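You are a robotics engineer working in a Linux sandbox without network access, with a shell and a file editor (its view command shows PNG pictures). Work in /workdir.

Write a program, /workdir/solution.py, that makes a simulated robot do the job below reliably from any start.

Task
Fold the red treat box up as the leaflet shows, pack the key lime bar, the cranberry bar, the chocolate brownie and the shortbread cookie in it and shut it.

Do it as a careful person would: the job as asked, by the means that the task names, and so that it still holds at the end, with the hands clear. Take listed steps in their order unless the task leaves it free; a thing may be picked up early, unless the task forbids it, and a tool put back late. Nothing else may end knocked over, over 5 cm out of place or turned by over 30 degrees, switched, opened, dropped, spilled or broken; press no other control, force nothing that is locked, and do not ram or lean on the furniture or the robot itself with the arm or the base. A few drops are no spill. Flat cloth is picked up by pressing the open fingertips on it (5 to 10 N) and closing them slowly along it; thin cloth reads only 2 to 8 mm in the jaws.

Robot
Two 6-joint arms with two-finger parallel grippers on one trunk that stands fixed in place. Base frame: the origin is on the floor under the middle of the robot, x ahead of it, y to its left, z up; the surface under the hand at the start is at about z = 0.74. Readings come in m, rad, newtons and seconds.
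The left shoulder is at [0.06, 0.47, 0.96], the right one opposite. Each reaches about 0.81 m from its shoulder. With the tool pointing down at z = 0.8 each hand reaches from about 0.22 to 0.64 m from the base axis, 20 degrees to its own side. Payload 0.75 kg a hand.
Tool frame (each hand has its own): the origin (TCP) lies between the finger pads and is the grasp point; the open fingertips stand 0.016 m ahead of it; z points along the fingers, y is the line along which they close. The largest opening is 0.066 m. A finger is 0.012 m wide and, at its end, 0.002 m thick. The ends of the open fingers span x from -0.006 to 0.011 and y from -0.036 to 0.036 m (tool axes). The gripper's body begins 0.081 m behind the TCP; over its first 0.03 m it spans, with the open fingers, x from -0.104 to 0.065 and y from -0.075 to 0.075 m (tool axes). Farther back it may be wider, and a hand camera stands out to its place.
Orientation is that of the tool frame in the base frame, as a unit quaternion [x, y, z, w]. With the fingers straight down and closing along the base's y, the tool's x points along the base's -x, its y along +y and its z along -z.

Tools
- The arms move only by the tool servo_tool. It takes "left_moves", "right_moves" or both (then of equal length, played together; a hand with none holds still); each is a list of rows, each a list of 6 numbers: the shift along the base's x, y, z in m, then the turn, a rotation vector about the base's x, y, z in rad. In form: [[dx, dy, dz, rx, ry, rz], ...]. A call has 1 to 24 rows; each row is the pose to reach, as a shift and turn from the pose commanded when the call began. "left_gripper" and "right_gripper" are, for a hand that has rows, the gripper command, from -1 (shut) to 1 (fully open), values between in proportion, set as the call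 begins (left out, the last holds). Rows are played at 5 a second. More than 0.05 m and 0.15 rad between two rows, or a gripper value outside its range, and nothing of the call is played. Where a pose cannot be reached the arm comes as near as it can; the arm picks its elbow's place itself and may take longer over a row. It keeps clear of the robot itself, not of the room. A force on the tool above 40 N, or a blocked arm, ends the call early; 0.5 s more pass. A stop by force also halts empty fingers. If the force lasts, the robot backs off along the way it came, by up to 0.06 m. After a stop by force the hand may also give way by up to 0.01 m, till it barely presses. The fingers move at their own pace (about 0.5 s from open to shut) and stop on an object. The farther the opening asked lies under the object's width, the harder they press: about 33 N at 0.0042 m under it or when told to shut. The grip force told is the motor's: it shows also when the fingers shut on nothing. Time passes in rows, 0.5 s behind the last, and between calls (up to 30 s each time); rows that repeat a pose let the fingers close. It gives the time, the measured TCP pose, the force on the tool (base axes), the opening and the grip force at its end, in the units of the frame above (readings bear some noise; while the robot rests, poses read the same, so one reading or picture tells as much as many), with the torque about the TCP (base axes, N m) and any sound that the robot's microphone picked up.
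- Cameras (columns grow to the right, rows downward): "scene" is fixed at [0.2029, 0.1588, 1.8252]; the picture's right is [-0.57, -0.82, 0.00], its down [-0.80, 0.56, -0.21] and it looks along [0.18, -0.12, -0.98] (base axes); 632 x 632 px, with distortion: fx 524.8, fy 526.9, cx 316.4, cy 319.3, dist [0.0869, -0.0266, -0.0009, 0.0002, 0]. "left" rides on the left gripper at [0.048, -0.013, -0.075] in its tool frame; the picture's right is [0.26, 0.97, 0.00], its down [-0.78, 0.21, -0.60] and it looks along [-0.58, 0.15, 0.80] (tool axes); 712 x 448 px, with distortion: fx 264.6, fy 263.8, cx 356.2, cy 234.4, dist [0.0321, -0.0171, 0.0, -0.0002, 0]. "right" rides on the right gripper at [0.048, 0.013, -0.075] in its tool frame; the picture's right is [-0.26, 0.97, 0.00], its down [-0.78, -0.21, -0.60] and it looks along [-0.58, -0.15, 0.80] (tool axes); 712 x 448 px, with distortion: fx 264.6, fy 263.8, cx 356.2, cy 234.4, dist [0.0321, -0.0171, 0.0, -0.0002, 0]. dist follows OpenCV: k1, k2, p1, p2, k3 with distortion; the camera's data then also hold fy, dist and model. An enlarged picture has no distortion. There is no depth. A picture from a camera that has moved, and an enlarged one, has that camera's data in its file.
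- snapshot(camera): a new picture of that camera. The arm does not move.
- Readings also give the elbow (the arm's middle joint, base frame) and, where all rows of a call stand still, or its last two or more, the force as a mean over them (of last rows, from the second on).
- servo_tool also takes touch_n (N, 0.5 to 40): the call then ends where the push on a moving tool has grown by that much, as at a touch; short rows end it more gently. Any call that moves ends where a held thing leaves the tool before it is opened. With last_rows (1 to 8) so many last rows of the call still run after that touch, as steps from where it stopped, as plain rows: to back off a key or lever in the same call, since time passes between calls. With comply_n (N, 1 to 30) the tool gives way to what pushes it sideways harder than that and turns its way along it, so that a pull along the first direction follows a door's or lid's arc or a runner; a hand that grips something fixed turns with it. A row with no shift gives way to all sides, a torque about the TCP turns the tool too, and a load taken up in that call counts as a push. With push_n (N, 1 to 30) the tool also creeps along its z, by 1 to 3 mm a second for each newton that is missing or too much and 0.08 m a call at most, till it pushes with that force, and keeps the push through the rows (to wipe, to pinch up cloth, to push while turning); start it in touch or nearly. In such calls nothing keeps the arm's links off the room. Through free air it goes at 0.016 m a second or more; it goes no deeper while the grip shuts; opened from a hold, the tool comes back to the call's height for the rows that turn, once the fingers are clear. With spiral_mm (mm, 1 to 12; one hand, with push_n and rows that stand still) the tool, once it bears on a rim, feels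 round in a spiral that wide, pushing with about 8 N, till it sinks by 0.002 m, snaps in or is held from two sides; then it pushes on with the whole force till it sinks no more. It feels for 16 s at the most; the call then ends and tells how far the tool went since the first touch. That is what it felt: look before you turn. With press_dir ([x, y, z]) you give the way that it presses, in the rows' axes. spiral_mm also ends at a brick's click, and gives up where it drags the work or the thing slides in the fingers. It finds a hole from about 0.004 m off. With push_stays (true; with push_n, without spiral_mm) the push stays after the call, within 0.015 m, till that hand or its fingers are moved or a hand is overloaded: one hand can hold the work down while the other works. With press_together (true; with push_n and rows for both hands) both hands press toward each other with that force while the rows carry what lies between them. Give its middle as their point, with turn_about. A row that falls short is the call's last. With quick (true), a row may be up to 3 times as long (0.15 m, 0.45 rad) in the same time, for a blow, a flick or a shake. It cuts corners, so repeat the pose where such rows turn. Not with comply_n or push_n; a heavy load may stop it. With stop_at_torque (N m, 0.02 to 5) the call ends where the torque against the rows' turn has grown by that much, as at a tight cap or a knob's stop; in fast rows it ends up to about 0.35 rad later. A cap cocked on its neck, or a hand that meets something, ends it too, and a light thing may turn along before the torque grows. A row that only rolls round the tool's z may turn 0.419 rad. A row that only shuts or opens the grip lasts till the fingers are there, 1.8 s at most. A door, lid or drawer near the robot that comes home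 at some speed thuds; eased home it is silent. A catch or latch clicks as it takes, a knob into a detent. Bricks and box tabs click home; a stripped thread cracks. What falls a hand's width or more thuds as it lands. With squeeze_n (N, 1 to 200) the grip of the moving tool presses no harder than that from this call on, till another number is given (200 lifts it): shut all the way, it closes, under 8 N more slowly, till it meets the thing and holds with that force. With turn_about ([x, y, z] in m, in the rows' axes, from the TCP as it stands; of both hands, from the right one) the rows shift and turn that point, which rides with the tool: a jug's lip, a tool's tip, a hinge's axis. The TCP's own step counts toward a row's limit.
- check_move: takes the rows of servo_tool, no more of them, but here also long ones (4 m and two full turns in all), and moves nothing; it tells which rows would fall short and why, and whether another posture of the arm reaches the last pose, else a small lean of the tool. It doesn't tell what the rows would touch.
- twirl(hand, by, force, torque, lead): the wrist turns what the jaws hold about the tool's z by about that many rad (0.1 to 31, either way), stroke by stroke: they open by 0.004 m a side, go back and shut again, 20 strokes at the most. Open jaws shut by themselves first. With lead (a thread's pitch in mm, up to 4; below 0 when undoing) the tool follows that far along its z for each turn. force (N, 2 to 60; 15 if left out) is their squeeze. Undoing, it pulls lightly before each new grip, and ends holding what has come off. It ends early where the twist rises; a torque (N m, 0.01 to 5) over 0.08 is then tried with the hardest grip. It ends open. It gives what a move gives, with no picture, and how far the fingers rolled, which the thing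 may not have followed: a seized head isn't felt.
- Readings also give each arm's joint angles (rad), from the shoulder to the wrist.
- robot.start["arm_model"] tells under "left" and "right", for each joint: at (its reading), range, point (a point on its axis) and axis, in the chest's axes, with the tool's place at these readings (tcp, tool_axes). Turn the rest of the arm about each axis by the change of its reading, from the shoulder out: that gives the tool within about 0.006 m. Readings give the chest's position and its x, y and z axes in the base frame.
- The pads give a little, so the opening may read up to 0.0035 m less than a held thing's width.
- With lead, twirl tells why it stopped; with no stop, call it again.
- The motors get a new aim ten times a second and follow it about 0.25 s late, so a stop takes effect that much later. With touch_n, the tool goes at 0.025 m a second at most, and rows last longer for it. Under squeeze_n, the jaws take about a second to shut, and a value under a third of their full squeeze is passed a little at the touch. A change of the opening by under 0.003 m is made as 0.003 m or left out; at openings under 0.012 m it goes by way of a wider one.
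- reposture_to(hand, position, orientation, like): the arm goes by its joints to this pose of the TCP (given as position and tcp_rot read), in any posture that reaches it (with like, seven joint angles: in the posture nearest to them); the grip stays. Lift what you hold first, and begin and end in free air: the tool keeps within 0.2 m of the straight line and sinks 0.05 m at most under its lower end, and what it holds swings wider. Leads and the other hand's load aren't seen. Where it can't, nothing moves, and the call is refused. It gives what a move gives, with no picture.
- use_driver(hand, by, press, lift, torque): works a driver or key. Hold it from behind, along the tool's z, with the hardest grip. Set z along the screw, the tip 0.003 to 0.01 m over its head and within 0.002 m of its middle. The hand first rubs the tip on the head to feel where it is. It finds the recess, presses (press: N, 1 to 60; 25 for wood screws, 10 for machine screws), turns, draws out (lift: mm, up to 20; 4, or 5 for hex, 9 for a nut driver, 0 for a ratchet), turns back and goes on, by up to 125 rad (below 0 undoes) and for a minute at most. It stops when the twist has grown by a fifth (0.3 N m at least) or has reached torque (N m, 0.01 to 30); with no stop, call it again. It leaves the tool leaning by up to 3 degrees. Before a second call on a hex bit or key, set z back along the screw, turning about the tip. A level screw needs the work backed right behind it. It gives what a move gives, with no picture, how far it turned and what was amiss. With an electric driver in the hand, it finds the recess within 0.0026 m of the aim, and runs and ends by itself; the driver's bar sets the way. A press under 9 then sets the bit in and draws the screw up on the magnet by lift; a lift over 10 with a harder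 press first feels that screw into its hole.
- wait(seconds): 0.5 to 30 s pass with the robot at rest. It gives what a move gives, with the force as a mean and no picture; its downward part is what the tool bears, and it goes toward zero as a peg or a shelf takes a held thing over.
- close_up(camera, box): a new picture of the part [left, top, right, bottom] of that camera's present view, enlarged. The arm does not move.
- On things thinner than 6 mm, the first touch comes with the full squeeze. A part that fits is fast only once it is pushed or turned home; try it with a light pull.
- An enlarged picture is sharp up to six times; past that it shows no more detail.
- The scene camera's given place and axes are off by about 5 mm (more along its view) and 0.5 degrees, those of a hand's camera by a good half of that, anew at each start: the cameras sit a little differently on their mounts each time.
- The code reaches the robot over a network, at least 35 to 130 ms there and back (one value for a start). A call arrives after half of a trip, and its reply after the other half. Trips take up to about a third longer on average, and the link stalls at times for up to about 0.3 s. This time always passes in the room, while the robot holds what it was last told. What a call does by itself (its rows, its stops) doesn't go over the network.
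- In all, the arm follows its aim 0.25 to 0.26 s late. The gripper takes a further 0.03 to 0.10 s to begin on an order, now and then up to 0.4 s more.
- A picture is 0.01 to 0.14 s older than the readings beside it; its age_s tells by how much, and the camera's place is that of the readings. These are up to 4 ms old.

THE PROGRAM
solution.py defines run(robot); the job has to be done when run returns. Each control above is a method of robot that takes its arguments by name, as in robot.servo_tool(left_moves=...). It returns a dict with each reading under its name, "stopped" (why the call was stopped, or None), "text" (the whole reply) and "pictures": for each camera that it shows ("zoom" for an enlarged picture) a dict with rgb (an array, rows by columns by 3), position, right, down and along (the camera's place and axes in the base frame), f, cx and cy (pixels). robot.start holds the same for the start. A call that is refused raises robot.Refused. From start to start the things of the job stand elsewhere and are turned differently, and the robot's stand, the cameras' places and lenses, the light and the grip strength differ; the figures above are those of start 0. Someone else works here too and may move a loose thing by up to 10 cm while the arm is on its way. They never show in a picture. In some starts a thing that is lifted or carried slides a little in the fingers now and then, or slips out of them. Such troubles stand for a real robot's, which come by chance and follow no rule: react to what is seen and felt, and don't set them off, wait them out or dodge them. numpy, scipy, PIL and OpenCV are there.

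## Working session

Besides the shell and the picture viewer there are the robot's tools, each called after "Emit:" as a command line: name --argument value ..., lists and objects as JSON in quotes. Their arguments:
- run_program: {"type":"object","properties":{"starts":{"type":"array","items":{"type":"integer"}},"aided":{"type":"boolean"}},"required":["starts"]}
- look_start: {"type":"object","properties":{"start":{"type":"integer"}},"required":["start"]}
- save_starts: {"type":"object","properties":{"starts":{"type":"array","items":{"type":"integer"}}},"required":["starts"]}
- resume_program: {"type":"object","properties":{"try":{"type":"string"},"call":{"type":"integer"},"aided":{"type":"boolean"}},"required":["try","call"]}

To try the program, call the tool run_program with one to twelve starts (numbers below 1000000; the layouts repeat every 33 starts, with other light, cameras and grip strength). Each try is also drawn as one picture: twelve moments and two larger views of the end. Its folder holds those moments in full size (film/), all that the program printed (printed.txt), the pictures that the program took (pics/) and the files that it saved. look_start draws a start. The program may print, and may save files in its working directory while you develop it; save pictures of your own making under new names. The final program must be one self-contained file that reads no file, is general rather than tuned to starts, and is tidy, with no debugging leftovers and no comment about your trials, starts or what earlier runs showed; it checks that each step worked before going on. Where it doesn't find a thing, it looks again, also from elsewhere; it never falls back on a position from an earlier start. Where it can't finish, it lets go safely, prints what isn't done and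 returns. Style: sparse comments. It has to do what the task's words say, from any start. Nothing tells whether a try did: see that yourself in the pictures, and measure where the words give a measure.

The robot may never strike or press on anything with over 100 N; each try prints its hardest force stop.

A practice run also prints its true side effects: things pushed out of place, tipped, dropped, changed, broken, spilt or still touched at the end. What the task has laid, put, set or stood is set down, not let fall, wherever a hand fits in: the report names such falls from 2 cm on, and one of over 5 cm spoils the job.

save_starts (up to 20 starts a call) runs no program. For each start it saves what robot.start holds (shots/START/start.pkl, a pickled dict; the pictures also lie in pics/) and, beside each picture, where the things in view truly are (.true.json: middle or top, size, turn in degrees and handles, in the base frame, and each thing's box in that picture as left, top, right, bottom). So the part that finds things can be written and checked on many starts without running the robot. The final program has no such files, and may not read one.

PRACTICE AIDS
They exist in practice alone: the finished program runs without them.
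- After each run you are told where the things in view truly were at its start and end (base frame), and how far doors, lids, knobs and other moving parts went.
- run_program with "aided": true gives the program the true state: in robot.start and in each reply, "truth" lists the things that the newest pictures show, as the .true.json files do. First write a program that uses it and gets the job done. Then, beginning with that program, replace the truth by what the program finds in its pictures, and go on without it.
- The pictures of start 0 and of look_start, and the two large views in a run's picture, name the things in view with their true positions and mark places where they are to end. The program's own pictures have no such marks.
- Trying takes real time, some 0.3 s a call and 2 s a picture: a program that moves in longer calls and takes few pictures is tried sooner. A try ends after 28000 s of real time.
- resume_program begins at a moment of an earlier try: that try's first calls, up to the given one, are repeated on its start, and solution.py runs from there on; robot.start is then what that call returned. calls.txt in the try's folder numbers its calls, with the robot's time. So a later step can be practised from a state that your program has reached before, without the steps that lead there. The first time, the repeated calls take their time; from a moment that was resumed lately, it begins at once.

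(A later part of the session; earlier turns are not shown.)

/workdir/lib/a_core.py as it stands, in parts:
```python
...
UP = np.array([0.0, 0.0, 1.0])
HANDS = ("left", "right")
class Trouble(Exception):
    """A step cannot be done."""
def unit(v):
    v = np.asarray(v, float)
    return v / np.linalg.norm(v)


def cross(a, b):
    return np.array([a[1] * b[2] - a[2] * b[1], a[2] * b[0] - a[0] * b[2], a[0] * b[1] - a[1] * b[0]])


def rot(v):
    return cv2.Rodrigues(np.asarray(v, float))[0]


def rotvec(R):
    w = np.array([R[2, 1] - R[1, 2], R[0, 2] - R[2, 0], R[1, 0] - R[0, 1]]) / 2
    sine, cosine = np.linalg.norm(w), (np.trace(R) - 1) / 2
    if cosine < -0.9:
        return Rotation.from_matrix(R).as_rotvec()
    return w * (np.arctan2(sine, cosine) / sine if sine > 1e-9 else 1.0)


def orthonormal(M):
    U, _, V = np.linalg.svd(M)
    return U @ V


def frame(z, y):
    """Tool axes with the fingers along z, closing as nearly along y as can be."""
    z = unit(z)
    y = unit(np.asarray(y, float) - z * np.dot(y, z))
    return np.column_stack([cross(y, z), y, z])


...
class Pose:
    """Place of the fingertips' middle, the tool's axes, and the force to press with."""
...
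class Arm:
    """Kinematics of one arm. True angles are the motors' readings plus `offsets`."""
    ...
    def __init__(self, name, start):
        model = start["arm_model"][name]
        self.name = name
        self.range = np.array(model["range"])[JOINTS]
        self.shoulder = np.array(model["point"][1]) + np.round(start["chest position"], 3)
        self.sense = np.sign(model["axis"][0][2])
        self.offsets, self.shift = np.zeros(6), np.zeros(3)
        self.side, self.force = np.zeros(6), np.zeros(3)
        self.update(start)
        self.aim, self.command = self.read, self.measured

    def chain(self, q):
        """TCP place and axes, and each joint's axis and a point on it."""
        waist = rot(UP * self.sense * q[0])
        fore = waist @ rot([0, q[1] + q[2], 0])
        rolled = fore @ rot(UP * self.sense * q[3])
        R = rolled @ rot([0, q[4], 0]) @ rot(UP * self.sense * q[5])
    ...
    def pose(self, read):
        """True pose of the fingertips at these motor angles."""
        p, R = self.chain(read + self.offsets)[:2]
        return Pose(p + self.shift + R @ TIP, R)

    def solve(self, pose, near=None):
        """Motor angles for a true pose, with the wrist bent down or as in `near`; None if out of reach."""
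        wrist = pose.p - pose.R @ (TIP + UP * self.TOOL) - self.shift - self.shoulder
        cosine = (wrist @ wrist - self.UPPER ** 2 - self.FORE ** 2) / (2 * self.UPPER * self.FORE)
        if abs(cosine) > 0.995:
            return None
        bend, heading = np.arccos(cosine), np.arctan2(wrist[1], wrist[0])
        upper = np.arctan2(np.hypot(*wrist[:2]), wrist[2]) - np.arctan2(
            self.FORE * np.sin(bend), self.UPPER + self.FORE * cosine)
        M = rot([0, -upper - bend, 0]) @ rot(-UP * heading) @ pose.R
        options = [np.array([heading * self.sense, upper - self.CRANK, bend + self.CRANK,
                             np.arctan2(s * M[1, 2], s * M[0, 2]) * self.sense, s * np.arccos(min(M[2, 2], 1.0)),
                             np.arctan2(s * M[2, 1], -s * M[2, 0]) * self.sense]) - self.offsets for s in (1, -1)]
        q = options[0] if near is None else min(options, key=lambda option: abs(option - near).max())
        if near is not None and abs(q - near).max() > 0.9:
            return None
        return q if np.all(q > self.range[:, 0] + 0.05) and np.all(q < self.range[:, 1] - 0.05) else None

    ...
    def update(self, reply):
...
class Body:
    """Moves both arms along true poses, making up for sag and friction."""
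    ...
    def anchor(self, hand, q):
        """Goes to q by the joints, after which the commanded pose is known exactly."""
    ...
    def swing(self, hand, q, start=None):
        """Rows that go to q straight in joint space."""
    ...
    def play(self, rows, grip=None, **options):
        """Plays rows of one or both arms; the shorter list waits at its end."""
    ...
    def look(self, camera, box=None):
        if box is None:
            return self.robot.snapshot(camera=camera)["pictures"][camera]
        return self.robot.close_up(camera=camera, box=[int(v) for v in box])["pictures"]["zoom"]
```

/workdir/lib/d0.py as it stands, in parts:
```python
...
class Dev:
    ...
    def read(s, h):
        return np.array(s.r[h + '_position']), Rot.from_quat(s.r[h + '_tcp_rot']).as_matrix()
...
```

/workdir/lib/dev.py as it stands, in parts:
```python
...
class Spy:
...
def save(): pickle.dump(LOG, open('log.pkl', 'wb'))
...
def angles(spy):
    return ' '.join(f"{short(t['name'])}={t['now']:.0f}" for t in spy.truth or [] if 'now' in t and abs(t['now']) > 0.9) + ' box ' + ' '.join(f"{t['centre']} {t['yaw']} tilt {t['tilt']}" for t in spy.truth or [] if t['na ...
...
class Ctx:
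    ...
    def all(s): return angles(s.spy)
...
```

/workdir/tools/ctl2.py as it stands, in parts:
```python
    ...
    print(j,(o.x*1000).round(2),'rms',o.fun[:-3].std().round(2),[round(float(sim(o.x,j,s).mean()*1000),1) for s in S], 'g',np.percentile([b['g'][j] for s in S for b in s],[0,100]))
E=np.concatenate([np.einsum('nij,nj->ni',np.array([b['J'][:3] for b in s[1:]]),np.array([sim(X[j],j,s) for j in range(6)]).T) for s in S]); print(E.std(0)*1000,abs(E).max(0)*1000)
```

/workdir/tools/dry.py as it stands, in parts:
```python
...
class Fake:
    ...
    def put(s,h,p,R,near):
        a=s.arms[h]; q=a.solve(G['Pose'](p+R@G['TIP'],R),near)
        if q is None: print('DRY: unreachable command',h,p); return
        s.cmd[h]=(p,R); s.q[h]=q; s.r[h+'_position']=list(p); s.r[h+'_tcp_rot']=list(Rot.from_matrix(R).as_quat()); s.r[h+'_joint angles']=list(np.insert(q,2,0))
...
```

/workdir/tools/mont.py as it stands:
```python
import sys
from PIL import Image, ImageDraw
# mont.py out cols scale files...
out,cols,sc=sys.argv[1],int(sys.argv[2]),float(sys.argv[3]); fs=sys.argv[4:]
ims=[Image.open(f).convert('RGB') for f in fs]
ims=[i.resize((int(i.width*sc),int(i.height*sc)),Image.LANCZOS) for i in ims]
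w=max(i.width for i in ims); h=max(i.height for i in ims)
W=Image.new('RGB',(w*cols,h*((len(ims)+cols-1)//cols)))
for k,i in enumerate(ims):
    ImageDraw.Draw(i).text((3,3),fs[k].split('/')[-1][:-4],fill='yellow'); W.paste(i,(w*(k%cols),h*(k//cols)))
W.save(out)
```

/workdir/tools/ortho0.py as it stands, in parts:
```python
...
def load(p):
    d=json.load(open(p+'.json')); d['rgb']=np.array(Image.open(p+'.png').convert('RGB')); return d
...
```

```bash
cd /workdir; python3 - <<'E'
import pickle,json,numpy as np
for s in range(20):
    st=pickle.load(open(f'shots/{s}/start.pkl','rb')); T=json.load(open(f'shots/{s}/pics/000_scene.true.json'))['things']
    b=[t for t in T if t['name']=='red treat box']
    print(s, b and (b[0]['centre'],b[0]['yaw'],b[0]['foot_top_z']), np.round(st['pictures']['scene']['position'],2), 'L',np.round(st['left_position'],2),'R',np.round(st['right_position'],2))
print(st['pictures']['left'].keys(), st['pictures']['left'].get('dist'))
E
grep -l zoom runs/013_start13/pics/*.json | head -1; ls runs/013_start13/pics | head -20
```

```text
0 ([0.443, 0.096, 0.741], 146.0, [0.74, 0.743]) [0.2  0.16 1.83] L [0.46 0.39 1.03] R [ 0.35 -0.04  1.  ]
1 ([0.482, 0.099, 0.741], 173.0, [0.74, 0.743]) [-0.18 -0.87  2.14] L [0.34 0.24 1.06] R [ 0.35 -0.02  0.99]
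2 ([0.414, 0.131, 0.741], -162.0, [0.74, 0.743]) [-0.01 -0.69  1.72] L [0.4  0.44 1.04] R [0.29 0.01 1.04]
3 ([0.505, 0.157, 0.741], 173.0, [0.74, 0.743]) [0.16 0.02 1.82] L [0.37 0.39 0.98] R [ 0.29 -0.01  1.  ]
4 ([0.431, 0.092, 0.741], -171.0, [0.74, 0.743]) [ 0.11 -0.19  1.77] L [0.4  0.3  0.99] R [ 0.29 -0.03  1.06]
5 ([0.442, 0.072, 0.741], 177.0, [0.74, 0.743]) [ 0.05 -0.19  2.1 ] L [0.35 0.3  1.05] R [ 0.28 -0.06  1.04]
6 ([0.409, 0.115, 0.741], 166.0, [0.74, 0.743]) [ 0.23 -0.63  1.39] L [0.39 0.32 1.04] R [ 0.35 -0.04  0.98]
7 ([0.437, 0.155, 0.741], 151.0, [0.74, 0.743]) [ 0.17 -0.19  1.75] L [0.34 0.34 1.02] R [0.29 0.02 0.96]
8 ([0.472, 0.058, 0.741], 161.0, [0.74, 0.743]) [ 0.02 -0.19  2.11] L [0.41 0.39 0.97] R [ 0.35 -0.06  0.97]
9 ([0.399, 0.143, 0.741], 165.0, [0.74, 0.743]) [0.23 0.16 1.75] L [0.41 0.37 1.  ] R [ 0.35 -0.04  0.97]
10 ([0.399, 0.095, 0.741], -174.0, [0.74, 0.743]) [ 0.16 -0.76  1.38] L [0.48 0.33 0.97] R [ 0.29 -0.01  0.94]
11 ([0.379, 0.093, 0.741], -179.0, [0.74, 0.743]) [0.07 0.25 2.15] L [0.47 0.32 0.98] R [ 0.35 -0.02  0.97]
12 ([0.464, 0.074, 0.741], 172.0, [0.74, 0.743]) [ 0.04 -0.1   2.09] L [0.37 0.28 0.97] R [ 0.29 -0.04  1.07]
13 ([0.435, 0.116, 0.741], 176.0, [0.74, 0.743]) [ 0.03 -0.01  2.09] L [0.44 0.4  1.03] R [ 0.29 -0.03  1.07]
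14 ([0.421, 0.036, 0.741], 144.0, [0.74, 0.743]) [0.1  0.18 1.75] L [0.39 0.3  0.99] R [ 0.35 -0.    0.97]
15 ([0.404, 0.08, 0.741], -179.0, [0.74, 0.743]) [-0.04  0.26  2.13] L [0.43 0.33 1.06] R [ 0.35 -0.05  1.03]
16 ([0.424, 0.048, 0.741], 170.0, [0.74, 0.743]) [ 0.23 -0.7   1.34] L [0.42 0.34 0.98] R [0.29 0.   0.94]
17 ([0.447, 0.083, 0.741], 171.0, [0.74, 0.743]) [0.19 0.13 1.8 ] L [0.33 0.34 1.02] R [ 0.28 -0.05  1.05]
18 ([0.424, 0.149, 0.741], -175.0, [0.74, 0.743]) [0.23 0.03 1.79] L [0.4  0.39 1.05] R [ 0.29 -0.02  1.04]
19 ([0.457, 0.092, 0.741], -180.0, [0.74, 0.743]) [0.28 0.39 1.73] L [0.33 0.26 1.06] R [ 0.29 -0.02  1.01]
dict_keys(['position', 'right', 'down', 'along', 'f', 'cx', 'cy', 'fy', 'dist', 'model', 'age_s', 'rgb']) [ 0.0321 -0.0171  0.     -0.0002  0.    ]
000_left.json
000_left.png
000_right.json
000_right.png
000_scene.json
000_scene.png
005_zoom.json
005_zoom.png
038_zoom.json
038_zoom.png
050_zoom.json
050_zoom.png
```

```bash
cd /workdir; cat > lib/b_see.py <<'E'


# ---------------------------------------------------------------- the box and its pictures

TABLE, CARD = 0.74, 0.003
SIDES = {1: "near", -1: "far"}


def panel_table():
    """Name: parent, outward direction and distance of the crease, and outline on the flat blank (mm)."""
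    def whole(half):
        return half + [(-x, y) for x, y in half[::-1]]

    panels = {
        "floor": (None, (0, 0), 0, whole([(86.5, -81.5), (86.5, 81.5)])),
        "front": ("floor", (0, -1), 81.5, whole([(86.5, -81.5), (86.5, -129.6)])),
        "top": ("front", (0, -1), 129.6, whole([(83.5, -129.6), (83.1, -136.4)])),
        "inner": ("top", (0, -1), 136.4, whole([(83.1, -136.4), (80.3, -181.3), (65.8, -181.3), (62.4, -184.4),
                                               (32.4, -184.4), (29.3, -181.3)])),
        "back": ("floor", (0, 1), 81.5, whole([(86.1, 81.5), (86.1, 129.5)])),
        "lid": ("back", (0, 1), 129.5, whole([(82.6, 129.5), (82.6, 282.7)])),
        "flap": ("lid", (0, 1), 282.7, whole([(76.6, 282.7), (64.8, 321.3)]))}
    for s, side in SIDES.items():
        for name, parent, way, crease, outline in (
                ("side", "floor", (s, 0), 86.5, [(86.5, -78.1), (133.7, -78.1), (133.7, 78.1), (86.5, 78.1)]),
                ("front ear", side + " side", (0, -1), 78.1,
                 [(89.5, -78.1), (131.7, -78.1), (131.7, -117.5), (121.6, -137.1), (89.5, -137.1)]),
                ("back ear", side + " side", (0, 1), 78.1,
                 [(89.5, 78.1), (131.9, 78.1), (131.9, 112.3), (121.7, 132.7), (89.5, 132.7)]),
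                ("wing", "lid", (s, 0), 81.9, [(82.6, 135.6), (89.5, 137.3), (97, 142), (105.6, 151.3), (113.5, 163.3),
                                               (121.3, 179), (121.3, 259), (82.6, 275.3)])):
            panels[f"{side} {name}"] = (parent, way, crease, [(s * x, y) for x, y in outline])
    return {name: (parent, np.array([*way, 0.0]), crease / 1000, np.array(outline) / 1000)
            for name, (parent, way, crease, outline) in panels.items()}


PANELS = panel_table()
NAMES = list(PANELS)


def label_map():
    labels = np.full((2400, 1200), -1, np.int16)
    for i, (_, _, _, outline) in enumerate(PANELS.values()):
        cv2.fillPoly(labels, [np.round((outline + [0.15, 0.25]) * 4000).astype(np.int32)], i)
    return labels


def edge_samples():
    """Points on the panels' edges, the edges' directions, and the panels' numbers."""
    rows = []
    for i, (_, _, _, outline) in enumerate(PANELS.values()):
        for a, b in zip(outline, np.roll(outline, 1, 0)):
            length = np.linalg.norm(b - a)
            for part in np.arange(0.003, length - 0.0025, 0.004) / length:
                rows += [[*(a + (b - a) * part), z, *unit(b - a), 0, i] for z in (0, CARD)]
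    rows = np.array(rows)
    return rows[:, :3], rows[:, 3:6], rows[:, 6].astype(int)


LABELS = label_map()
EDGE_POINTS, EDGE_WAYS, EDGE_PANELS = edge_samples()


class Box:
    """Place of the floor's middle, its axes (x to the near side, y to the lid) and the creases' angles."""

    def __init__(self, p, R, angles=None):
        self.p, self.R, self.angles = np.array(p, float), R, dict.fromkeys(NAMES, 0.0) | (angles or {})

    @property
    def yaw(self):
        return np.arctan2(self.R[1, 0], self.R[0, 0]) % (2 * np.pi)

    def at(self, x, y, z=0):
        return self.p + self.R @ [x, y, z] / 1000

    def way(self, x, y, z=0):
        return self.R @ np.array([x, y, z], float)

    def local(self, p):
        return (p - self.p) @ self.R * 1000

    def folded(self, angles):
        return Box(self.p, self.R, self.angles | angles)

    def frames(self):
        """For each panel: its turn and shift from the flat blank, and its crease's axis and a point on it."""
        frames = {"floor": (self.R, self.p, None, None)}
        for name, (parent, way, crease, _) in list(PANELS.items())[1:]:
            R, t = frames[parent][:2]
            axis, pivot = cross(way, UP), way * crease + UP * CARD / 2
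            turn = rot(axis * np.radians(self.angles[name]))
            frames[name] = (R @ turn, t + R @ (pivot - turn @ pivot), R @ axis, t + R @ pivot)
        return frames

    def hits(self, origin, rays):
        """For each ray, the number of the first panel that it meets (or -1), and how many ray lengths away."""
        first, reach = np.full(len(rays), -1), np.full(len(rays), np.inf)
        for i, (R, t, _, _) in enumerate(self.frames().values()):
            start, ways = (origin - t) @ R, rays @ R
            for z in (0, CARD / 2, CARD):
                s = (z - start[2]) / (ways[:, 2] + 1e-12)
                cell = np.clip(np.round((start[:2] + s[:, None] * ways[:, :2] + [0.15, 0.25]) * 4000), 0, [1199, 2399])
                met = (LABELS[cell[:, 1].astype(int), cell[:, 0].astype(int)] == i) & (s > 0) & (s < reach)
                first[met], reach[met] = i, s[met]
        return first, reach


def redness(rgb):
    """About 1 on the red card, and about 0 on wood and on all that is grey."""
    logs = np.log(rgb + 6.0)
    return logs[..., 0] - 1.5 * logs[..., 1] + 0.5 * logs[..., 2]


class View:
    """A picture and its camera."""

    def __init__(self, picture):
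        self.picture = picture
        self.R = orthonormal(np.column_stack([picture[k] for k in ("right", "down", "along")]))
        self.p = np.array(picture["position"], float)
        self.rgb = cv2.GaussianBlur(picture["rgb"].astype(np.float32), (0, 0), 0.8)

    def project(self, points):
        """Pixels of points; far outside the picture for those behind the camera."""
        local, lens = (np.asarray(points) - self.p) @ self.R, self.picture
        x, y = np.moveaxis(local[..., :2] / np.maximum(local[..., 2:], 1e-4), -1, 0)
        k1, k2, p1, p2 = lens.get("dist", [0] * 4)[:4]
        r2 = np.minimum(x * x + y * y, 2.8 if lens["f"] < 400 else 1.2)
        gain = 1 + k1 * r2 + k2 * r2 * r2
        x, y = x * gain + 2 * p1 * x * y + p2 * (r2 + 2 * x * x), y * gain + p1 * (r2 + 2 * y * y) + 2 * p2 * x * y
        pixels = np.stack([lens["f"] * x + lens["cx"], lens.get("fy", lens["f"]) * y + lens["cy"]], -1)
        return np.where(local[..., 2:] > 0.01, np.clip(pixels, -9999, 9999), -9999)

    def shows(self, pixels, margin=3):
        return np.all((pixels > margin) & (pixels < np.array(self.rgb.shape[1::-1]) - margin - 1), -1)

    def colours(self, pixels):
        return cv2.remap(self.rgb, *np.moveaxis(pixels.astype(np.float32), -1, 0), cv2.INTER_LINEAR)

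    def outline_misfit(self, box, reach):
        """Points of the box's silhouette with their outward normals, panels, pixels a metre,
        and how many pixels farther out the picture shows the edge (nan where it shows none)."""
        frames = list(box.frames().values())
        R, t = (np.array([f[k] for f in frames])[EDGE_PANELS] for k in (0, 1))
        points, ways = np.einsum("nij,nj->ni", R, EDGE_POINTS) + t, np.einsum("nij,nj->ni", R, EDGE_WAYS)
        keep = self.shows(self.project(points))
        points, ways, panels = points[keep], ways[keep], EDGE_PANELS[keep]
        rays = points - self.p
        normals = np.cross(rays, ways)
        normals /= np.linalg.norm(normals, axis=1)[:, None] + 1e-12
        wide = np.maximum(np.linalg.norm(rays, axis=1)[:, None] * 4 / self.picture["f"], 0.004)
        free = box.hits(self.p, np.vstack([rays + normals * by for by in (0.0005, wide, -0.0005, -wide)]))[0] < 0
        free = free.reshape(2, 2, -1).all(1)
        keep = free[0] != free[1]
        points, ways, panels, normals = (a[keep] for a in (points, ways, panels, normals * (free[0] * 2 - 1)[:, None]))
        if not len(points):
            return points, normals, panels, np.zeros(0), np.zeros(0)
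        pixels = self.project(points)
        across = (self.project(points + ways * 1e-4) - pixels)[:, ::-1] * [-1, 1]
        across /= np.linalg.norm(across, axis=1)[:, None] + 1e-12
        gains = ((self.project(points + normals * 1e-4) - pixels) * across).sum(1) * 1e4
        across, gains = across * np.sign(gains)[:, None], abs(gains)
        steps = np.arange(-reach - 3, reach + 3.1, 0.5)
        line = pixels[:, None] + steps[:, None] * across[:, None]
        colours = self.colours(line)
        red, signal = redness(colours), colours[..., 0] - 1.35 * colours[..., 1]
        warm = np.log((colours[..., 0] + 6) / (colours[..., 2] + 6)) > 0.25
        backed = warm | (colours.mean(-1) > 90)
        valid = (red[:, :-12] > 0.5) & (red[:, 12:] < 0.45) & (backed & self.shows(line))[:, 12:]
        score = np.where(valid, signal[:, 4:-8] - signal[:, 8:-4], 0) * np.exp(-0.5 * (steps[6:-6] / reach) ** 2)
        best, rows = score.argmax(1), np.arange(len(points))
        near = best[:, None] + 6 + np.arange(-4, 5)
        slopes = np.maximum(signal[rows[:, None], near - 1] - signal[rows[:, None], near + 1], 0) ** 2 + 1e-9
        misfit = (slopes * steps[near]).sum(1) / slopes.sum(1)
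        return points, normals, panels, gains, np.where(score[rows, best] > 4, misfit, np.nan)


def robust_step(J, misfit, prior, behind, scale):
    """Least squares that heeds outliers less and less; gives the step, its information and the inliers."""
    step = np.zeros(len(prior))
    for width in scale * np.array([3, 2, 1.4, 1, 1, 1]):
        weights = 1 / (1 + ((misfit - J @ step) / width) ** 2) ** 2 / scale ** 2
        information = J.T @ (J * weights[:, None]) + np.diag(prior ** -2.0)
        step = np.linalg.solve(information, J.T @ (weights * misfit) + behind / prior ** 2)
    return step, information, abs(misfit - J @ step) < 1.5 * scale


def fit_view(view, box, reaches=(36, 28, 20, 12, 6, 4, 3, 3)):
    """Moves the view's camera till the box's outline fits. Gives the fit's information and its inliers."""
    information, inliers = np.zeros((6, 6)), np.zeros(0)
    for reach in reaches:
        points, normals, _, gains, misfit = view.outline_misfit(box, reach)
        found = np.isfinite(misfit)
        J = -np.hstack([normals, np.cross(points - view.p, normals)])[found] * gains[found, None]
        step, information, inliers = robust_step(J, misfit[found], np.repeat([0.004, 0.03], 3), 0, max(0.6, reach / 5))
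        view.p, view.R = view.p + step[:3], rot(step[3:]) @ view.R
    return information, int(inliers.sum())


def top_view(view, z, xs, ys):
    """The picture as seen from straight above on the plane z, and where that is within the picture."""
    pixels = view.project(np.stack(np.broadcast_arrays(xs[:, None], ys[None, :], z), -1))
    return view.colours(pixels), view.shows(pixels)


def find_blank(views):
    """The flat blank that best matches the red in these views, and the share of it that was seen."""
    cell, span = 0.005, 68
    xs, ys = np.arange(-0.1, 1.0, cell), np.arange(-0.7, 0.8, cell)
    votes = np.zeros((len(xs), len(ys)), np.float32)
    for view in views:
        colours, seen = top_view(view, TABLE + CARD, xs, ys)
        wood = np.log((colours[..., 0] + 6) / (colours[..., 2] + 6)) > 0.4
        votes += np.where(redness(colours) > 0.5, 1, -1.0 * wood) * seen
    votes = np.clip(votes, -1, 1)
    offsets = np.stack(np.meshgrid(*[np.arange(-span, span + 1) * cell] * 2, indexing="ij"), -1)
    best = (-np.inf, None)
    for yaw in np.radians(np.arange(90, 270, 2)):
        R = rot(UP * yaw)
        cells = np.clip((offsets @ R[:2, :2] + [0.15, 0.25]) * 4000, 0, [1199, 2399]).astype(int)
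        shape = (LABELS[cells[..., 1], cells[..., 0]] >= 0).astype(np.float32)
        rim = cv2.dilate(shape, np.ones((7, 7))) - shape
        scores = cv2.matchTemplate(votes, shape, cv2.TM_CCORR) - cv2.matchTemplate(np.maximum(votes, 0), rim, cv2.TM_CCORR)
        i, j = np.unravel_index(scores.argmax(), scores.shape)
        if scores[i, j] / shape.sum() > best[0]:
            best = (scores[i, j] / shape.sum(), Box([xs[i + span], ys[j + span], TABLE], R))
    return best[1], best[0]


def fit_box(views, box, creases=(), shift=0.01, turn=0.08, bend=15, reaches=(16, 10, 6, 4, 3, 3)):
    """The box moved on the table, and with these creases bent, so that its outline fits the views.
    Also gives the spread of x, y, yaw and the angles, and the number of inliers."""
    prior, moved = np.array([shift, shift, turn] + [bend] * len(creases), float), np.zeros(3 + len(creases))
    for reach in reaches:
        frames, rows, misfits = box.frames(), [], []
        for view in views:
            points, normals, panels, gains, misfit = view.outline_misfit(box, reach)
            columns = [normals[:, 0], normals[:, 1], np.cross(points - box.p, normals)[:, 2]]
            for name in creases:
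                axis, pivot = frames[name][2:]
                columns.append(np.cross(points - pivot, normals) @ axis * np.radians(carried(name)[panels]))
            found = np.isfinite(misfit)
            rows.append((np.array(columns) * gains).T[found])
            misfits.append(misfit[found])
        step, information, inliers = robust_step(np.vstack(rows), np.concatenate(misfits), prior, -moved,
                                                 max(1.0, reach / 4))
        moved += step
        box = Box(box.p + [*step[:2], 0], rot(UP * step[2]) @ box.R,
                  box.angles | {name: box.angles[name] + by for name, by in zip(creases, step[3:])})
    return box, np.sqrt(np.diag(np.linalg.inv(information))), int(inliers.sum())


def carried(crease):
    """For each panel, 1 if it moves with this crease."""
    def hangs_on(name):
        return name is not None and (name == crease or hangs_on(PANELS[name][0]))

    return np.array([float(hangs_on(name)) for name in NAMES])
E
cat > tools/t_scene.py <<'E'
import pickle,json,sys,time
exec(open('lib/a_core.py').read()+open('lib/b_see.py').read())
np.set_printoptions(precision=1,suppress=True)
for s in range(20):
    st=pickle.load(open(f'shots/{s}/start.pkl','rb')); T=json.load(open(f'shots/{s}/pics/000_scene.true.json'))['things']
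    b=[t for t in T if t['name']=='red treat box'][0]; t0=time.time()
    v=View(st['pictures']['scene']); box,sc=find_blank([v]); t1=time.time(); b2,sp,n=fit_box([v],box,reaches=(6,4,3,3)); t2=time.time()
    c,_=top_view(v,0.743,np.arange(0.25,0.6,0.004),np.arange(-0.4,0.4,0.004)); r=redness(c); w=(np.log((c[...,0]+6)/(c[...,2]+6))>0.4)&(r<0.45)
    print(s,round(sc,2),(box.p-b['centre'])[:2]*1000,(b2.p-b['centre'])[:2]*1000,round(np.degrees(b2.yaw)-b['yaw']%360,1),n,'red',np.percentile(r[r>0.5],[10,50]).round(2).tolist(),'wood',np.percentile(r[w],[50,95]).round(2).tolist(),round(t1-t0,1),round(t2-t1,1))
E
python3 tools/t_scene.py | sed 's/\([0-9]\.[0-9][0-9]\)[0-9]*/\1/g'
```

```text
0 0.83 [-8.  4.] [-9.   1.8] -0.2 420 red [0.66, 0.71] wood [0.04, 0.1] 0.4 0.1
1 0.62 [-22.   1.] [-19.3   0.9] 0.6 251 red [0.69, 0.77] wood [0.09, 0.16] 0.3 0.1
2 0.71 [11.  4.] [10.2  5.8] 0.1 251 red [0.69, 0.76] wood [0.07, 0.13] 0.3 0.1
3 0.83 [10.  8.] [9.6 9. ] 0.6 312 red [0.71, 0.77] wood [0.08, 0.12] 0.3 0.1
4 0.55 [-6. -2.] [-7.   0.3] 0.1 315 red [0.67, 0.76] wood [0.08, 0.13] 0.3 0.1
5 0.66 [ 3. -7.] [ 1.8 -5.6] -0.6 338 red [0.68, 0.74] wood [0.05, 0.14] 0.3 0.1
6 0.9 [-4. -5.] [-2.5 -0.7] -0.2 269 red [0.72, 0.78] wood [0.09, 0.14] 0.4 0.1
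7 0.6 [-7. 10.] [-8.1  6.4] 0.1 307 red [0.65, 0.72] wood [0.04, 0.09] 0.3 0.1
8 0.63 [8. 2.] [7.1 0.5] -0.3 362 red [0.66, 0.73] wood [0.05, 0.12] 0.3 0.1
9 0.83 [-4. -8.] [-3.  -6.6] 0.5 437 red [0.7, 0.76] wood [0.1, 0.16] 0.3 0.1
10 0.96 [-14.  -5.] [-14.1  -4.1] 0.4 323 red [0.75, 0.81] wood [0.11, 0.15] 0.3 0.1
11 0.73 [ 6. -8.] [ 5.9 -7.4] 0.2 346 red [0.66, 0.72] wood [0.05, 0.14] 0.3 0.1
12 0.64 [-4.  1.] [-3.   1.8] 0.4 338 red [0.68, 0.76] wood [0.08, 0.18] 0.3 0.1
13 0.68 [5. 9.] [ 3.6 10.3] -0.1 325 red [0.72, 0.79] wood [0.1, 0.16] 0.3 0.1
14 0.83 [-1. -1.] [ 0.8 -0.4] 0.5 282 red [0.71, 0.76] wood [0.09, 0.15] 0.3 0.1
15 0.87 [-4.  0.] [-3.2  1.8] 0.1 341 red [0.72, 0.78] wood [0.1, 0.15] 0.3 0.1
16 0.96 [-9.  7.] [-8.8  9.4] 0.6 310 red [0.71, 0.77] wood [0.09, 0.14] 0.3 0.1
17 0.73 [3. 7.] [3.3 5.4] -0.4 271 red [0.71, 0.78] wood [0.11, 0.2] 0.3 0.1
18 0.78 [1. 1.] [-0.2  2.7] -0.2 355 red [0.72, 0.78] wood [0.11, 0.18] 0.3 0.1
19 0.7 [-2.  8.] [-3.2  7.5] 0.1 342 red [0.72, 0.79] wood [0.11, 0.21] 0.3 0.1
```

```bash
cd /workdir; sed -i 's/(red\[:, :-12\] > 0.5) \& (red\[:, 12:\] < 0.45)/(red[:, :-12] > 0.45) \& (red[:, 12:] < 0.4)/; s/redness(colours) > 0.5, 1/redness(colours) > 0.42, 1/; s/About 1 on the red card, and about 0 on wood/About 0.75 on the red card, and about 0.1 on wood/' lib/b_see.py
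python3 - <<'E'
s=open('/workdir/lib/a_core.py').read()
s=s.replace("""        self.aim, self.command = self.read, self.measured

    def chain""","""        self.aim, self.command = self.read, self.measured
        camera, (p, R) = start["pictures"][name], self.chain(self.read)[:2]
        self.given_mount = (R.T @ (camera["position"] - p),
                            R.T @ orthonormal(np.column_stack([camera[k] for k in ("right", "down", "along")])))
        self.mount_error = np.zeros(6)

    def chain""")
s=s.replace("""    def solve(self, pose""","""    def camera(self, read):
        \"\"\"True place and axes of the hand's camera at these motor angles.\"\"\"
        p, R = self.chain(read + self.offsets)[:2]
        return (p + self.shift + R @ (self.given_mount[0] + self.mount_error[:3]),
                R @ rot(self.mount_error[3:]) @ self.given_mount[1])

    def calibrate(self, sightings):
        \"\"\"Fits the arm's errors to sightings: motor angles, camera place, axes and their covariance.\"\"\"
        prior = np.repeat([0.05, 0.015, 0.002, 0.004], [6, 3, 3, 3])
        noise = np.diag(np.repeat([0.0005, 0.003], 3) ** 2)
        whiten = [np.linalg.inv(np.linalg.cholesky(s[3] + noise)) for s in sightings]

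        def misfits(x):
            self.offsets, self.shift, self.mount_error = x[:6], x[6:9], x[9:]
            rows = []
            for (read, p, R, _), W in zip(sightings, whiten):
                place, axes = self.camera(read)
                rows.append(W @ np.r_[place - p, rotvec(axes @ R.T)])
            return np.r_[np.ravel(rows), x / prior]

        x = least_squares(misfits, np.r_[self.offsets, self.shift, self.mount_error], x_scale=prior).x
        x = least_squares(misfits, x, x_scale=prior, loss="cauchy", f_scale=2).x
        return np.linalg.norm(misfits(x)[:-15].reshape(-1, 6), axis=1)

    def solve(self, pose""")
open('/workdir/lib/a_core.py','w').write(s)
E
cat > lib/c_cal.py <<'E'


# ---------------------------------------------------------------- the job

def leaning(arm, p, tilt, aside=0, roll=0):
    """Tool axes at p, tilted away from the shoulder and to the left, then rolled (degrees)."""
    out = unit((p - arm.shoulder) * [1, 1, 0])
    left = cross(UP, out)
    z = unit(out * np.tan(np.radians(tilt)) + left * np.tan(np.radians(aside)) - UP)
    return rot(-z * np.radians(roll)) @ frame(z, left)


class Job:
    def __init__(self, robot):
        self.body = Body(robot)
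        self.scene = View(robot.start["pictures"]["scene"])
        self.scene_turn, self.scene_shift = np.eye(3), np.zeros(3)
        self.box = None

    def view(self, camera, part=None):
        """A new picture, with its camera where it truly is."""
        view = View(self.body.look(camera, part))
        if camera == "scene":
            view.p, view.R = view.p + self.scene_shift, self.scene_turn @ view.R
        else:
            arm = self.body[camera]
            view.p, view.R = arm.camera(arm.read)
        return view

    def rest_angles(self, hand):
        arm = self.body[hand]
        p = np.array([0.33, 0.38 if hand == "left" else -0.38, 0.98])
        return arm.solve(Pose(p, leaning(arm, p, 0, roll=0)))

    def go(self, hand, q):
        self.body.play({hand: self.body.swing(hand, q)})

    def survey(self):
        for hand in HANDS[::-1]:
            self.body.anchor(hand, self.rest_angles(hand))
        self.scene = self.view("scene")
        box, share = find_blank([self.scene])
        if share < 0.5:
            raise Trouble("the flat box was not found")
        self.box = fit_box([self.scene], box, reaches=(6, 4, 3, 3))[0]

    def calibrate(self, hand):
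        """Finds the arm's errors from pictures of the flat box."""
        arm, sightings = self.body[hand], []
        turn = 1 if hand == "left" else -1
        for along, height, tilt, aside, roll in (
                (60, 0.2, 0, 0, 0), (60, 0.12, 25, 20, -40), (20, 0.16, 15, -25, -85), (40, 0.1, 35, 0, -15),
                (0, 0.13, 20, 25, 45), (30, 0.17, 10, 0, 90), (60, 0.1, 0, -20, 30), (0, 0.2, 30, 0, 140),
                (-30, 0.09, 30, 0, 0)):
            target = self.box.at(0, 40 - turn * along)
            for extra in range(0, 30, 5):
                R = leaning(arm, target, tilt + extra, turn * aside, turn * roll)
                sight = R @ unit([-0.2, 0, 1])
                p = target + sight * height / sight[2]
                q = arm.solve(Pose(np.minimum(p, [0.46, 1, 2]), R))
                if q is not None and q[4] > 0.25:
                    break
            else:
                continue
            self.go(hand, q)
            view = self.view(hand)
            information, count = fit_view(view, self.box, (36, 28, 20, 12, 6, 4, 3, 3)[min(len(sightings), 2):])
            if count > 60:
                sightings.append((arm.read, view.p, view.R, np.linalg.inv(information)))
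                misfits = arm.calibrate(sightings)
            DBG(hand, view, self.box, count, q)
        self.go(hand, self.rest_angles(hand))
        print(hand, misfits.round(1), np.degrees(arm.offsets).round(1), (arm.shift*1000).round(1), (arm.mount_error*1000).round(1))
E
cat >> lib/dev.py <<'E'
NPIC = [0]
def overlay(view, box, name=None):
    o = view.picture['rgb'].copy(); P, N, K, G, M = view.outline_misfit(box, 3)
    for u, m in zip(view.project(P), M): cv2.circle(o, (int(u[0]+.5), int(u[1]+.5)), 0, (0,255,0) if abs(m) < 1.2 else (0,255,255))
    NPIC[0] += 1; cv2.imwrite(name or f'ov{NPIC[0]:02d}.png', o[..., ::-1])
def DBG(hand, view, box, count, q): overlay(view, box); print(hand[0], count, q.round(1))
E
cat > exp/e7.py <<'E'
def run(robot):
    spy = Spy(robot); j = Job(spy)
    try:
        j.survey()
        for h in HANDS: j.calibrate(h)
    finally: save()
E
cat > mk <<'E'
#!/bin/bash
cat lib/a_core.py lib/b_see.py lib/c_*.py lib/dev.py "$@" > solution.py
E
chmod +x mk; ./mk exp/e7.py; python3 - <<'E'
s=open('/workdir/tools/dry.py').read()
s=s.replace("q=a.solve(G['Pose'](p+R@G['TIP'],R),near)","a.range=a.range+[-.05,.05]; q=a.solve(G['Pose'](p+R@G['TIP'],R),near); a.range=a.range-[-.05,.05]")
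open('/workdir/tools/dry.py','w').write(s)
E
python3 tools/dry.py 5 | tail -30
```

```text
l 4 [ 0.8  0.6  1.1 -0.   1.5 -0. ]
l 7 [ 1.   0.3  1.9 -0.7  0.7  0.1]
l 11 [ 0.5  0.5  1.4  0.5  1.2 -2.1]
l 12 [ 1.2  0.5  1.5 -0.6  1.1  1.5]
l 3 [ 0.9  0.5  1.3 -0.   1.2  1.6]
l 6 [0.6 0.8 1.1 0.4 1.4 0.2]
l 13 [ 0.9  0.2  1.8 -0.1  0.7  2.5]
l 13 [ 0.9  0.5  1.8  0.   0.4 -0. ]Traceback (most recent call last):
  File "/workdir/tools/dry.py", line 33, in <module>
    os.chdir('/tmp'); f=Fake(); G['run'](f); print('DRY done',round(f.r['clock']))
                                ~~~~~~~~^^^
  File "solution.py", line 665, in run
    for h in HANDS: j.calibrate(h)
                    ~~~~~~~~~~~^^^
  File "solution.py", line 607, in calibrate
    print(hand, misfits.round(1), np.degrees(arm.offsets).round(1), (arm.shift*1000).round(1), (arm.mount_error*1000).round(1))
                ^^^^^^^
UnboundLocalError: cannot access local variable 'misfits' where it is not associated with a value
```

Emit:
run_program --starts '[18,2]' --aided true

```text
start 18: the program ran to its end; ended at 72 s after 39 calls; force stops 0; side effects: none; picture: runs/015_start18/film.png
truly, at the start (base frame, m): red treat box middle [0.424, 0.149, 0.741], turned -175.0 degrees; key lime bar middle [0.431, 0.468, 0.749], turned -144.0 degrees; red treat box inside top [0.424, 0.148, 0.743], turned -175.0 degrees; cranberry bar middle [0.326, 0.401, 0.749], turned -169.0 degrees; chocolate brownie middle [0.588, 0.349, 0.749], turned 123.0 degrees; shortbread cookie middle [0.48, -0.237, 0.749], turned 94.0 degrees; red treat box right back ear middle [0.323, 0.035, 0.741], turned to 0.0 degrees (shut 90.0, open 0.0); red treat box right lid wing middle [0.342, -0.068, 0.741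], turned to 0.0 degrees (shut 90.0, open 0.0); red treat box inner wall middle [0.41, 0.309, 0.741], turned to 0.0 degrees (shut 90.0, open 0.0); red treat box wall top middle [0.412, 0.282, 0.741], turned to -0.0 degrees (shut 90.0, open 0.0); red treat box right side middle [0.314, 0.14, 0.741], turned to 0.0 degrees (shut 90.0, open 0.0); red treat box front wall middle [0.415, 0.255, 0.741], turned to -0.0 degrees (shut 90.0, open 0.0); red treat box back wall middle [0.433, 0.044, 0.741], turned to -0.0 degrees (shut 90.0, open 0.0); red treat box lid middle [0.442, -0.056, 0.741], turned to 0.0 degrees (shut 90.0, open 0.0); red treat box left front ear middle [0.525, 0.266, 0.741], turned to -0.0 degrees (shut 90.0, open 0.0); red treat box right front ear middle [0.304, 0.247, 0.741], turned to -0.0 degrees (shut 90.0, open 0.0)
truly, at the end (base frame, m): red treat box middle [0.424, 0.149, 0.741], turned -175.0 degrees; key lime bar middle [0.431, 0.468, 0.749], turned -144.0 degrees; red treat box inside top [0.424, 0.148, 0.743], turned -175.0 degrees; cranberry bar middle [0.326, 0.401, 0.749], turned -169.0 degrees; chocolate brownie middle [0.588, 0.349, 0.749], turned 123.0 degrees; shortbread cookie middle [0.48, -0.237, 0.749], turned 94.0 degrees; red treat box inner wall middle [0.41, 0.309, 0.741], turned to 0.0 degrees (shut 90.0, open 0.0); red treat box wall top middle [0.412, 0.282, 0.741], turned to -0.0 degrees (shut 90.0, open 0.0); red treat box right front ear middle [0.304, 0.247, 0.741], turned to -0.0 degrees (shut 90.0, open 0.0); red treat box front wall middle [0.415, 0.255, 0.741], turned to -0.0 degrees (shut 90.0, open 0.0); red treat box left front ear middle [0.525, 0.266, 0.741], turned to -0.0 degrees (shut 90.0, open 0.0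); red treat box right side middle [0.314, 0.14, 0.741], turned to 0.0 degrees (shut 90.0, open 0.0); red treat box lid flap middle [0.45, -0.152, 0.741], turned to 0.0 degrees (shut 90.0, open 0.0); red treat box left side middle [0.534, 0.159, 0.741], turned to 0.0 degrees (shut 90.0, open 0.0); red treat box right lid wing middle [0.342, -0.068, 0.741], turned to 0.0 degrees (shut 90.0, open 0.0); red treat box lid middle [0.442, -0.056, 0.741], turned to 0.0 degrees (shut 90.0, open 0.0)
truly, parts that move: red treat box right back ear turns from 90 (shut) to 0 (open) degrees: 0 at the start, 0 to 0 on the way, 0 at the end; red treat box right lid wing turns from 90 (shut) to 0 (open) degrees: 0 at the start, 0 to 0 on the way, 0 at the end; red treat box inner wall turns from 90 (shut) to 0 (open) degrees: 0 at the start, 0 to 0 on the way, 0 at the end; red treat box wall top turns from 90 (shut) to 0 (open) degrees: -0 at the start, -0 to -0 on the way, -0 at the end; red treat box right side turns from 90 (shut) to 0 (open) degrees: 0 at the start, 0 to 0 on the way, 0 at the end; red treat box front wall turns from 90 (shut) to 0 (open) degrees: -0 at the start, -0 to -0 on the way, -0 at the end; red treat box back wall turns from 90 (shut) to 0 (open) degrees: -0 at the start, -0 to -0 on the way, -0 at the end; red treat box lid turns from 90 (shut) to 0 (open) degrees: 0 at the start, 0 to 0 on the way, 0 at the end
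l 217 [ 0.7  0.3  1.5 -0.   1.3 -0. ]
l 223 [ 1.   0.1  2.2 -0.8  0.7  0.3]
l 238 [ 0.3  0.4  1.6  0.5  1.2 -2.2]
l 171 [ 1.2  0.4  1.8 -0.7  1.   1.7]
l 167 [ 0.8  0.3  1.6 -0.   1.   1.7]
l 110 [0.5 0.5 1.6 0.4 1.1 0.2]
l 203 [ 0.9 -0.   2.  -0.1  0.6  2.6]
l 174 [ 0.8  0.3  2.1 -0.1  0.3  0.1]
left [1.6 2.  1.2 1.5 1.  1.5 1.1 0.9] [ 0.3 -0.4  0.1  0.8  1.2 -1.2] [ 6.7  4.9 -3.5] [-2.9  4.1  6.8  4.1 -0.6 -0.2]
r 210 [ 1.   0.9  0.4 -0.   1.7 -0. ]
r 214 [ 1.1  0.6  1.4 -0.5  0.9 -0.2]
r 203 [ 0.7  0.9  0.6  0.5  1.5 -1.9]
r 179 [ 0.9  0.5  1.7  0.1  0.4 -0.4]
r 181 [ 1.3  0.9  0.7 -0.5  1.3  1.2]
r 216 [ 1.   0.8  0.7 -0.   1.4  1.6]
r 115 [0.8 1.  0.6 0.4 1.4 0.2]
r 237 [ 1.   0.5  1.2 -0.   0.9  2.4]
r 152 [ 1.   0.8  1.2  0.   0.7 -0.1]
right [2.9 2.1 1.5 1.7 4.8 2.8 1.5 1.8 2.6] [-0.8 -0.5  0.6  0.7 -1.8  2.7] [-9.1  6.9 -3.6] [-2.5 -0.4  3.2  2.6 -2.   0.2]

start 2: the program ran to its end; ended at 69 s after 39 calls; force stops 0; side effects: none; picture: runs/015_start2/film.png
truly, at the start (base frame, m): red treat box middle [0.414, 0.131, 0.741], turned -162.0 degrees; key lime bar middle [0.58, 0.328, 0.749], turned 107.0 degrees; red treat box inside top [0.414, 0.13, 0.743], turned -162.0 degrees; cranberry bar middle [0.451, 0.403, 0.749], turned -112.0 degrees; chocolate brownie middle [0.677, 0.378, 0.749], turned 140.0 degrees; shortbread cookie middle [0.557, -0.223, 0.749], turned 67.0 degrees; flashlight battery middle [0.495, 0.661, 0.889], turned -90.0 degrees; red treat box right back ear middle [0.341, -0.003, 0.741], turned to 0.0 degrees (shut 90.0, open 0.0); red treat box right side middle [0.309, 0.097, 0.741], turned to 0.0 degrees (shut 90.0, open 0.0); red treat box right lid wing middle [0.383, -0.099, 0.741], turned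 to 0.0 degrees (shut 90.0, open 0.0); red treat box inner wall middle [0.364, 0.283, 0.741], turned to 0.0 degrees (shut 90.0, open 0.0); red treat box back wall middle [0.447, 0.031, 0.741], turned to -0.0 degrees (shut 90.0, open 0.0); red treat box wall top middle [0.372, 0.258, 0.741], turned to -0.0 degrees (shut 90.0, open 0.0); red treat box right front ear middle [0.275, 0.199, 0.741], turned to -0.0 degrees (shut 90.0, open 0.0); red treat box left front ear middle [0.486, 0.268, 0.741], turned to -0.0 degrees (shut 90.0, open 0.0); flashlight battery middle [0.499, 0.744, 0.889], turned -90.0 degrees
truly, at the end (base frame, m): red treat box middle [0.414, 0.131, 0.741], turned -162.0 degrees; key lime bar middle [0.58, 0.328, 0.749], turned 107.0 degrees; red treat box inside top [0.414, 0.13, 0.743], turned -162.0 degrees; cranberry bar middle [0.451, 0.403, 0.749], turned -112.0 degrees; chocolate brownie middle [0.677, 0.378, 0.749], turned 140.0 degrees; shortbread cookie middle [0.557, -0.223, 0.749], turned 67.0 degrees; red treat box inner wall middle [0.364, 0.283, 0.741], turned to 0.0 degrees (shut 90.0, open 0.0); red treat box wall top middle [0.372, 0.258, 0.741], turned to -0.0 degrees (shut 90.0, open 0.0); red treat box front wall middle [0.381, 0.232, 0.741], turned to -0.0 degrees (shut 90.0, open 0.0); red treat box right front ear middle [0.275, 0.199, 0.741], turned to -0.0 degrees (shut 90.0, open 0.0); red treat box left front ear middle [0.486, 0.268, 0.741], turned to -0.0 degrees (shut 90.0, open 0.0); flashlight battery middle [0.495, 0.661, 0.889], turned -90.0 degrees; red treat box right side middle [0.309, 0.097, 0.741], turned to 0.0 degrees (shut 90.0, open 0.0); red treat box left side middle [0.519, 0.166, 0.741], turned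 to 0.0 degrees (shut 90.0, open 0.0); red treat box right lid wing middle [0.383, -0.099, 0.741], turned to 0.0 degrees (shut 90.0, open 0.0); red treat box lid flap middle [0.508, -0.156, 0.741], turned to 0.0 degrees (shut 90.0, open 0.0)
truly, parts that move: red treat box right back ear turns from 90 (shut) to 0 (open) degrees: 0 at the start, 0 to 0 on the way, 0 at the end; red treat box right side turns from 90 (shut) to 0 (open) degrees: 0 at the start, 0 to 0 on the way, 0 at the end; red treat box right lid wing turns from 90 (shut) to 0 (open) degrees: 0 at the start, 0 to 0 on the way, 0 at the end; red treat box inner wall turns from 90 (shut) to 0 (open) degrees: 0 at the start, 0 to 0 on the way, 0 at the end; red treat box back wall turns from 90 (shut) to 0 (open) degrees: -0 at the start, -0 to -0 on the way, -0 at the end; red treat box wall top turns from 90 (shut) to 0 (open) degrees: -0 at the start, -0 to -0 on the way, -0 at the end; red treat box right front ear turns from 90 (shut) to 0 (open) degrees: -0 at the start, -0 to -0 on the way, -0 at the end; red treat box left front ear turns from 90 (shut) to 0 (open) degrees: -0 at the start, -0 to -0 on the way, -0 at the end
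l 200 [ 0.7  0.3  1.5 -0.   1.3  0. ]
l 243 [ 1.   0.1  2.2 -0.7  0.7  0.3]
l 265 [ 0.3  0.4  1.6  0.6  1.2 -2.2]
l 185 [ 1.2  0.4  1.7 -0.6  1.   1.6]
l 187 [0.8 0.3 1.6 0.  1.1 1.7]
l 173 [0.5 0.5 1.5 0.4 1.2 0.2]
l 198 [ 0.9  0.   2.  -0.   0.6  2.6]
l 157 [0.8 0.3 2.  0.  0.3 0. ]
left [1.6 1.3 1.5 3.4 1.2 1.3 1.6 1.8] [ 0.  -0.5  0.7 -1.7 -1.2 -0.5] [ 4.2  1.2 -3.7] [-0.7  0.6 -1.5  0.2 -0.1 -0. ]
r 255 [ 0.9  0.7  0.9  0.   1.4 -0. ]
r 206 [ 1.1  0.6  1.5 -0.5  0.8 -0.1]
r 204 [ 0.7  0.8  0.9  0.5  1.4 -1.9]
r 186 [ 0.9  0.4  1.8  0.   0.3 -0.3]
r 194 [ 1.3  0.9  0.9 -0.5  1.3  1.3]
r 182 [ 1.   0.8  0.9 -0.   1.3  1.6]
r 113 [0.7 0.9 0.8 0.4 1.3 0.2]
r 230 [ 1.   0.5  1.3 -0.   0.8  2.5]
r 166 [1.  0.7 1.3 0.  0.6 0. ]
right [2.2 1.5 1.1 1.9 3.9 0.8 1.2 0.9 1.3] [ 0.4  0.2 -0.3 -0.6  0.2  0.1] [10.4  8.  -2.6] [ 2.5  5.1 -0.1  2.5 -5.4 -0.3]
```

```bash
cd /workdir; cat > tools/tips.py <<'E'
import sys,pickle
exec(open('lib/a_core.py').read()+open('lib/b_see.py').read())
np.set_printoptions(precision=1,suppress=True,linewidth=150)
tiles=[]
for run in sys.argv[1:]:
    L=pickle.load(open(run+'/log.pkl','rb')); st=L[0][2]
    v=View([r for n,k,r in L if n=='snapshot'][0]['pictures']['scene']); box=fit_box([v],find_blank([v])[0],reaches=(6,4,3,3))[0]
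    for h in HANDS:
        a=Arm(h,st); S=[]; V=[]
        for n,k,r in L:
            if n in('servo_tool','reposture_to'): a.update(r)
            if n=='snapshot' and k['camera']==h:
                v=View(r['pictures'][h]); v.p,v.R=a.camera(a.read); I,c=fit_view(v,box); S.append((a.read,v.p,v.R,np.linalg.inv(I))); m=a.calibrate(S); V.append(v)
        print(run,h,m,np.degrees(a.offsets),a.shift*1000,a.mount_error*1000)
        v=V[3]; v.p,v.R=a.camera(S[3][0]); t=a.pose(S[3][0]); row=[]
        for s in (-1,1):
            P=np.array([t.p+t.R@[x,s*y,z] for x,y,z in((-0.00525,0.033,0),(0.00525,0.033,0),(0.00525,0.035,0),(-0.00525,0.035,0))]); u=v.project(P); c=u.mean(0).astype(int)
            o=cv2.resize(v.picture['rgb'][c[1]-20:c[1]+30,c[0]-25:c[0]+25],None,fx=6,fy=6,interpolation=cv2.INTER_CUBIC)
            o=np.clip(o*1.6,0,255).astype('u1'); cv2.polylines(o,[((u-c+[25.5,20.5])*6).astype('i4')],True,(0,255,0)); row.append(o)
        tiles.append(np.hstack(row))
cv2.imwrite('view/o.png',np.vstack([np.hstack(tiles[i:i+2]) for i in range(0,len(tiles),2)])[...,::-1])
E
sed -i 's/np.repeat(\[0.05, 0.015, 0.002, 0.004\]/np.repeat([0.05, 0.015, 0.0035, 0.005]/' lib/a_core.py; python3 tools/tips.py runs/015_start18 runs/015_start2; python3 tools/mont.py view/p.png 4 0.5 runs/015_start18/ov0[1-8].png
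```

```text
runs/015_start18 left [1.6 1.9 1.2 1.5 1.  1.5 1.1 0.9] [ 0.3 -0.4  0.1  0.8  1.2 -1.2] [ 6.6  5.1 -3.3] [-2.9  4.2  6.9  4.2 -0.7 -0. ]
runs/015_start18 right [2.8 2.4 1.6 1.9 4.5 2.7 1.6 1.9 2.4] [-0.8 -0.5  0.6  0.7 -1.8  2.6] [-9.6  7.7 -4.4] [-2.4 -0.3  2.7  2.8 -2.2  0.4]
runs/015_start2 left [1.5 1.4 1.5 3.3 1.2 1.3 1.6 1.8] [ 0.  -0.5  0.7 -1.7 -1.2 -0.5] [ 4.2  1.  -3.9] [-0.7  0.6 -1.6  0.2 -0.1  0. ]
runs/015_start2 right [2.3 1.4 1.1 1.9 3.6 0.9 1.2 1.  1.4] [ 0.4  0.2 -0.3 -0.6  0.2  0.1] [10.4  8.  -2.6] [ 2.5  5.1 -0.1  2.7 -5.5 -0.2]
```

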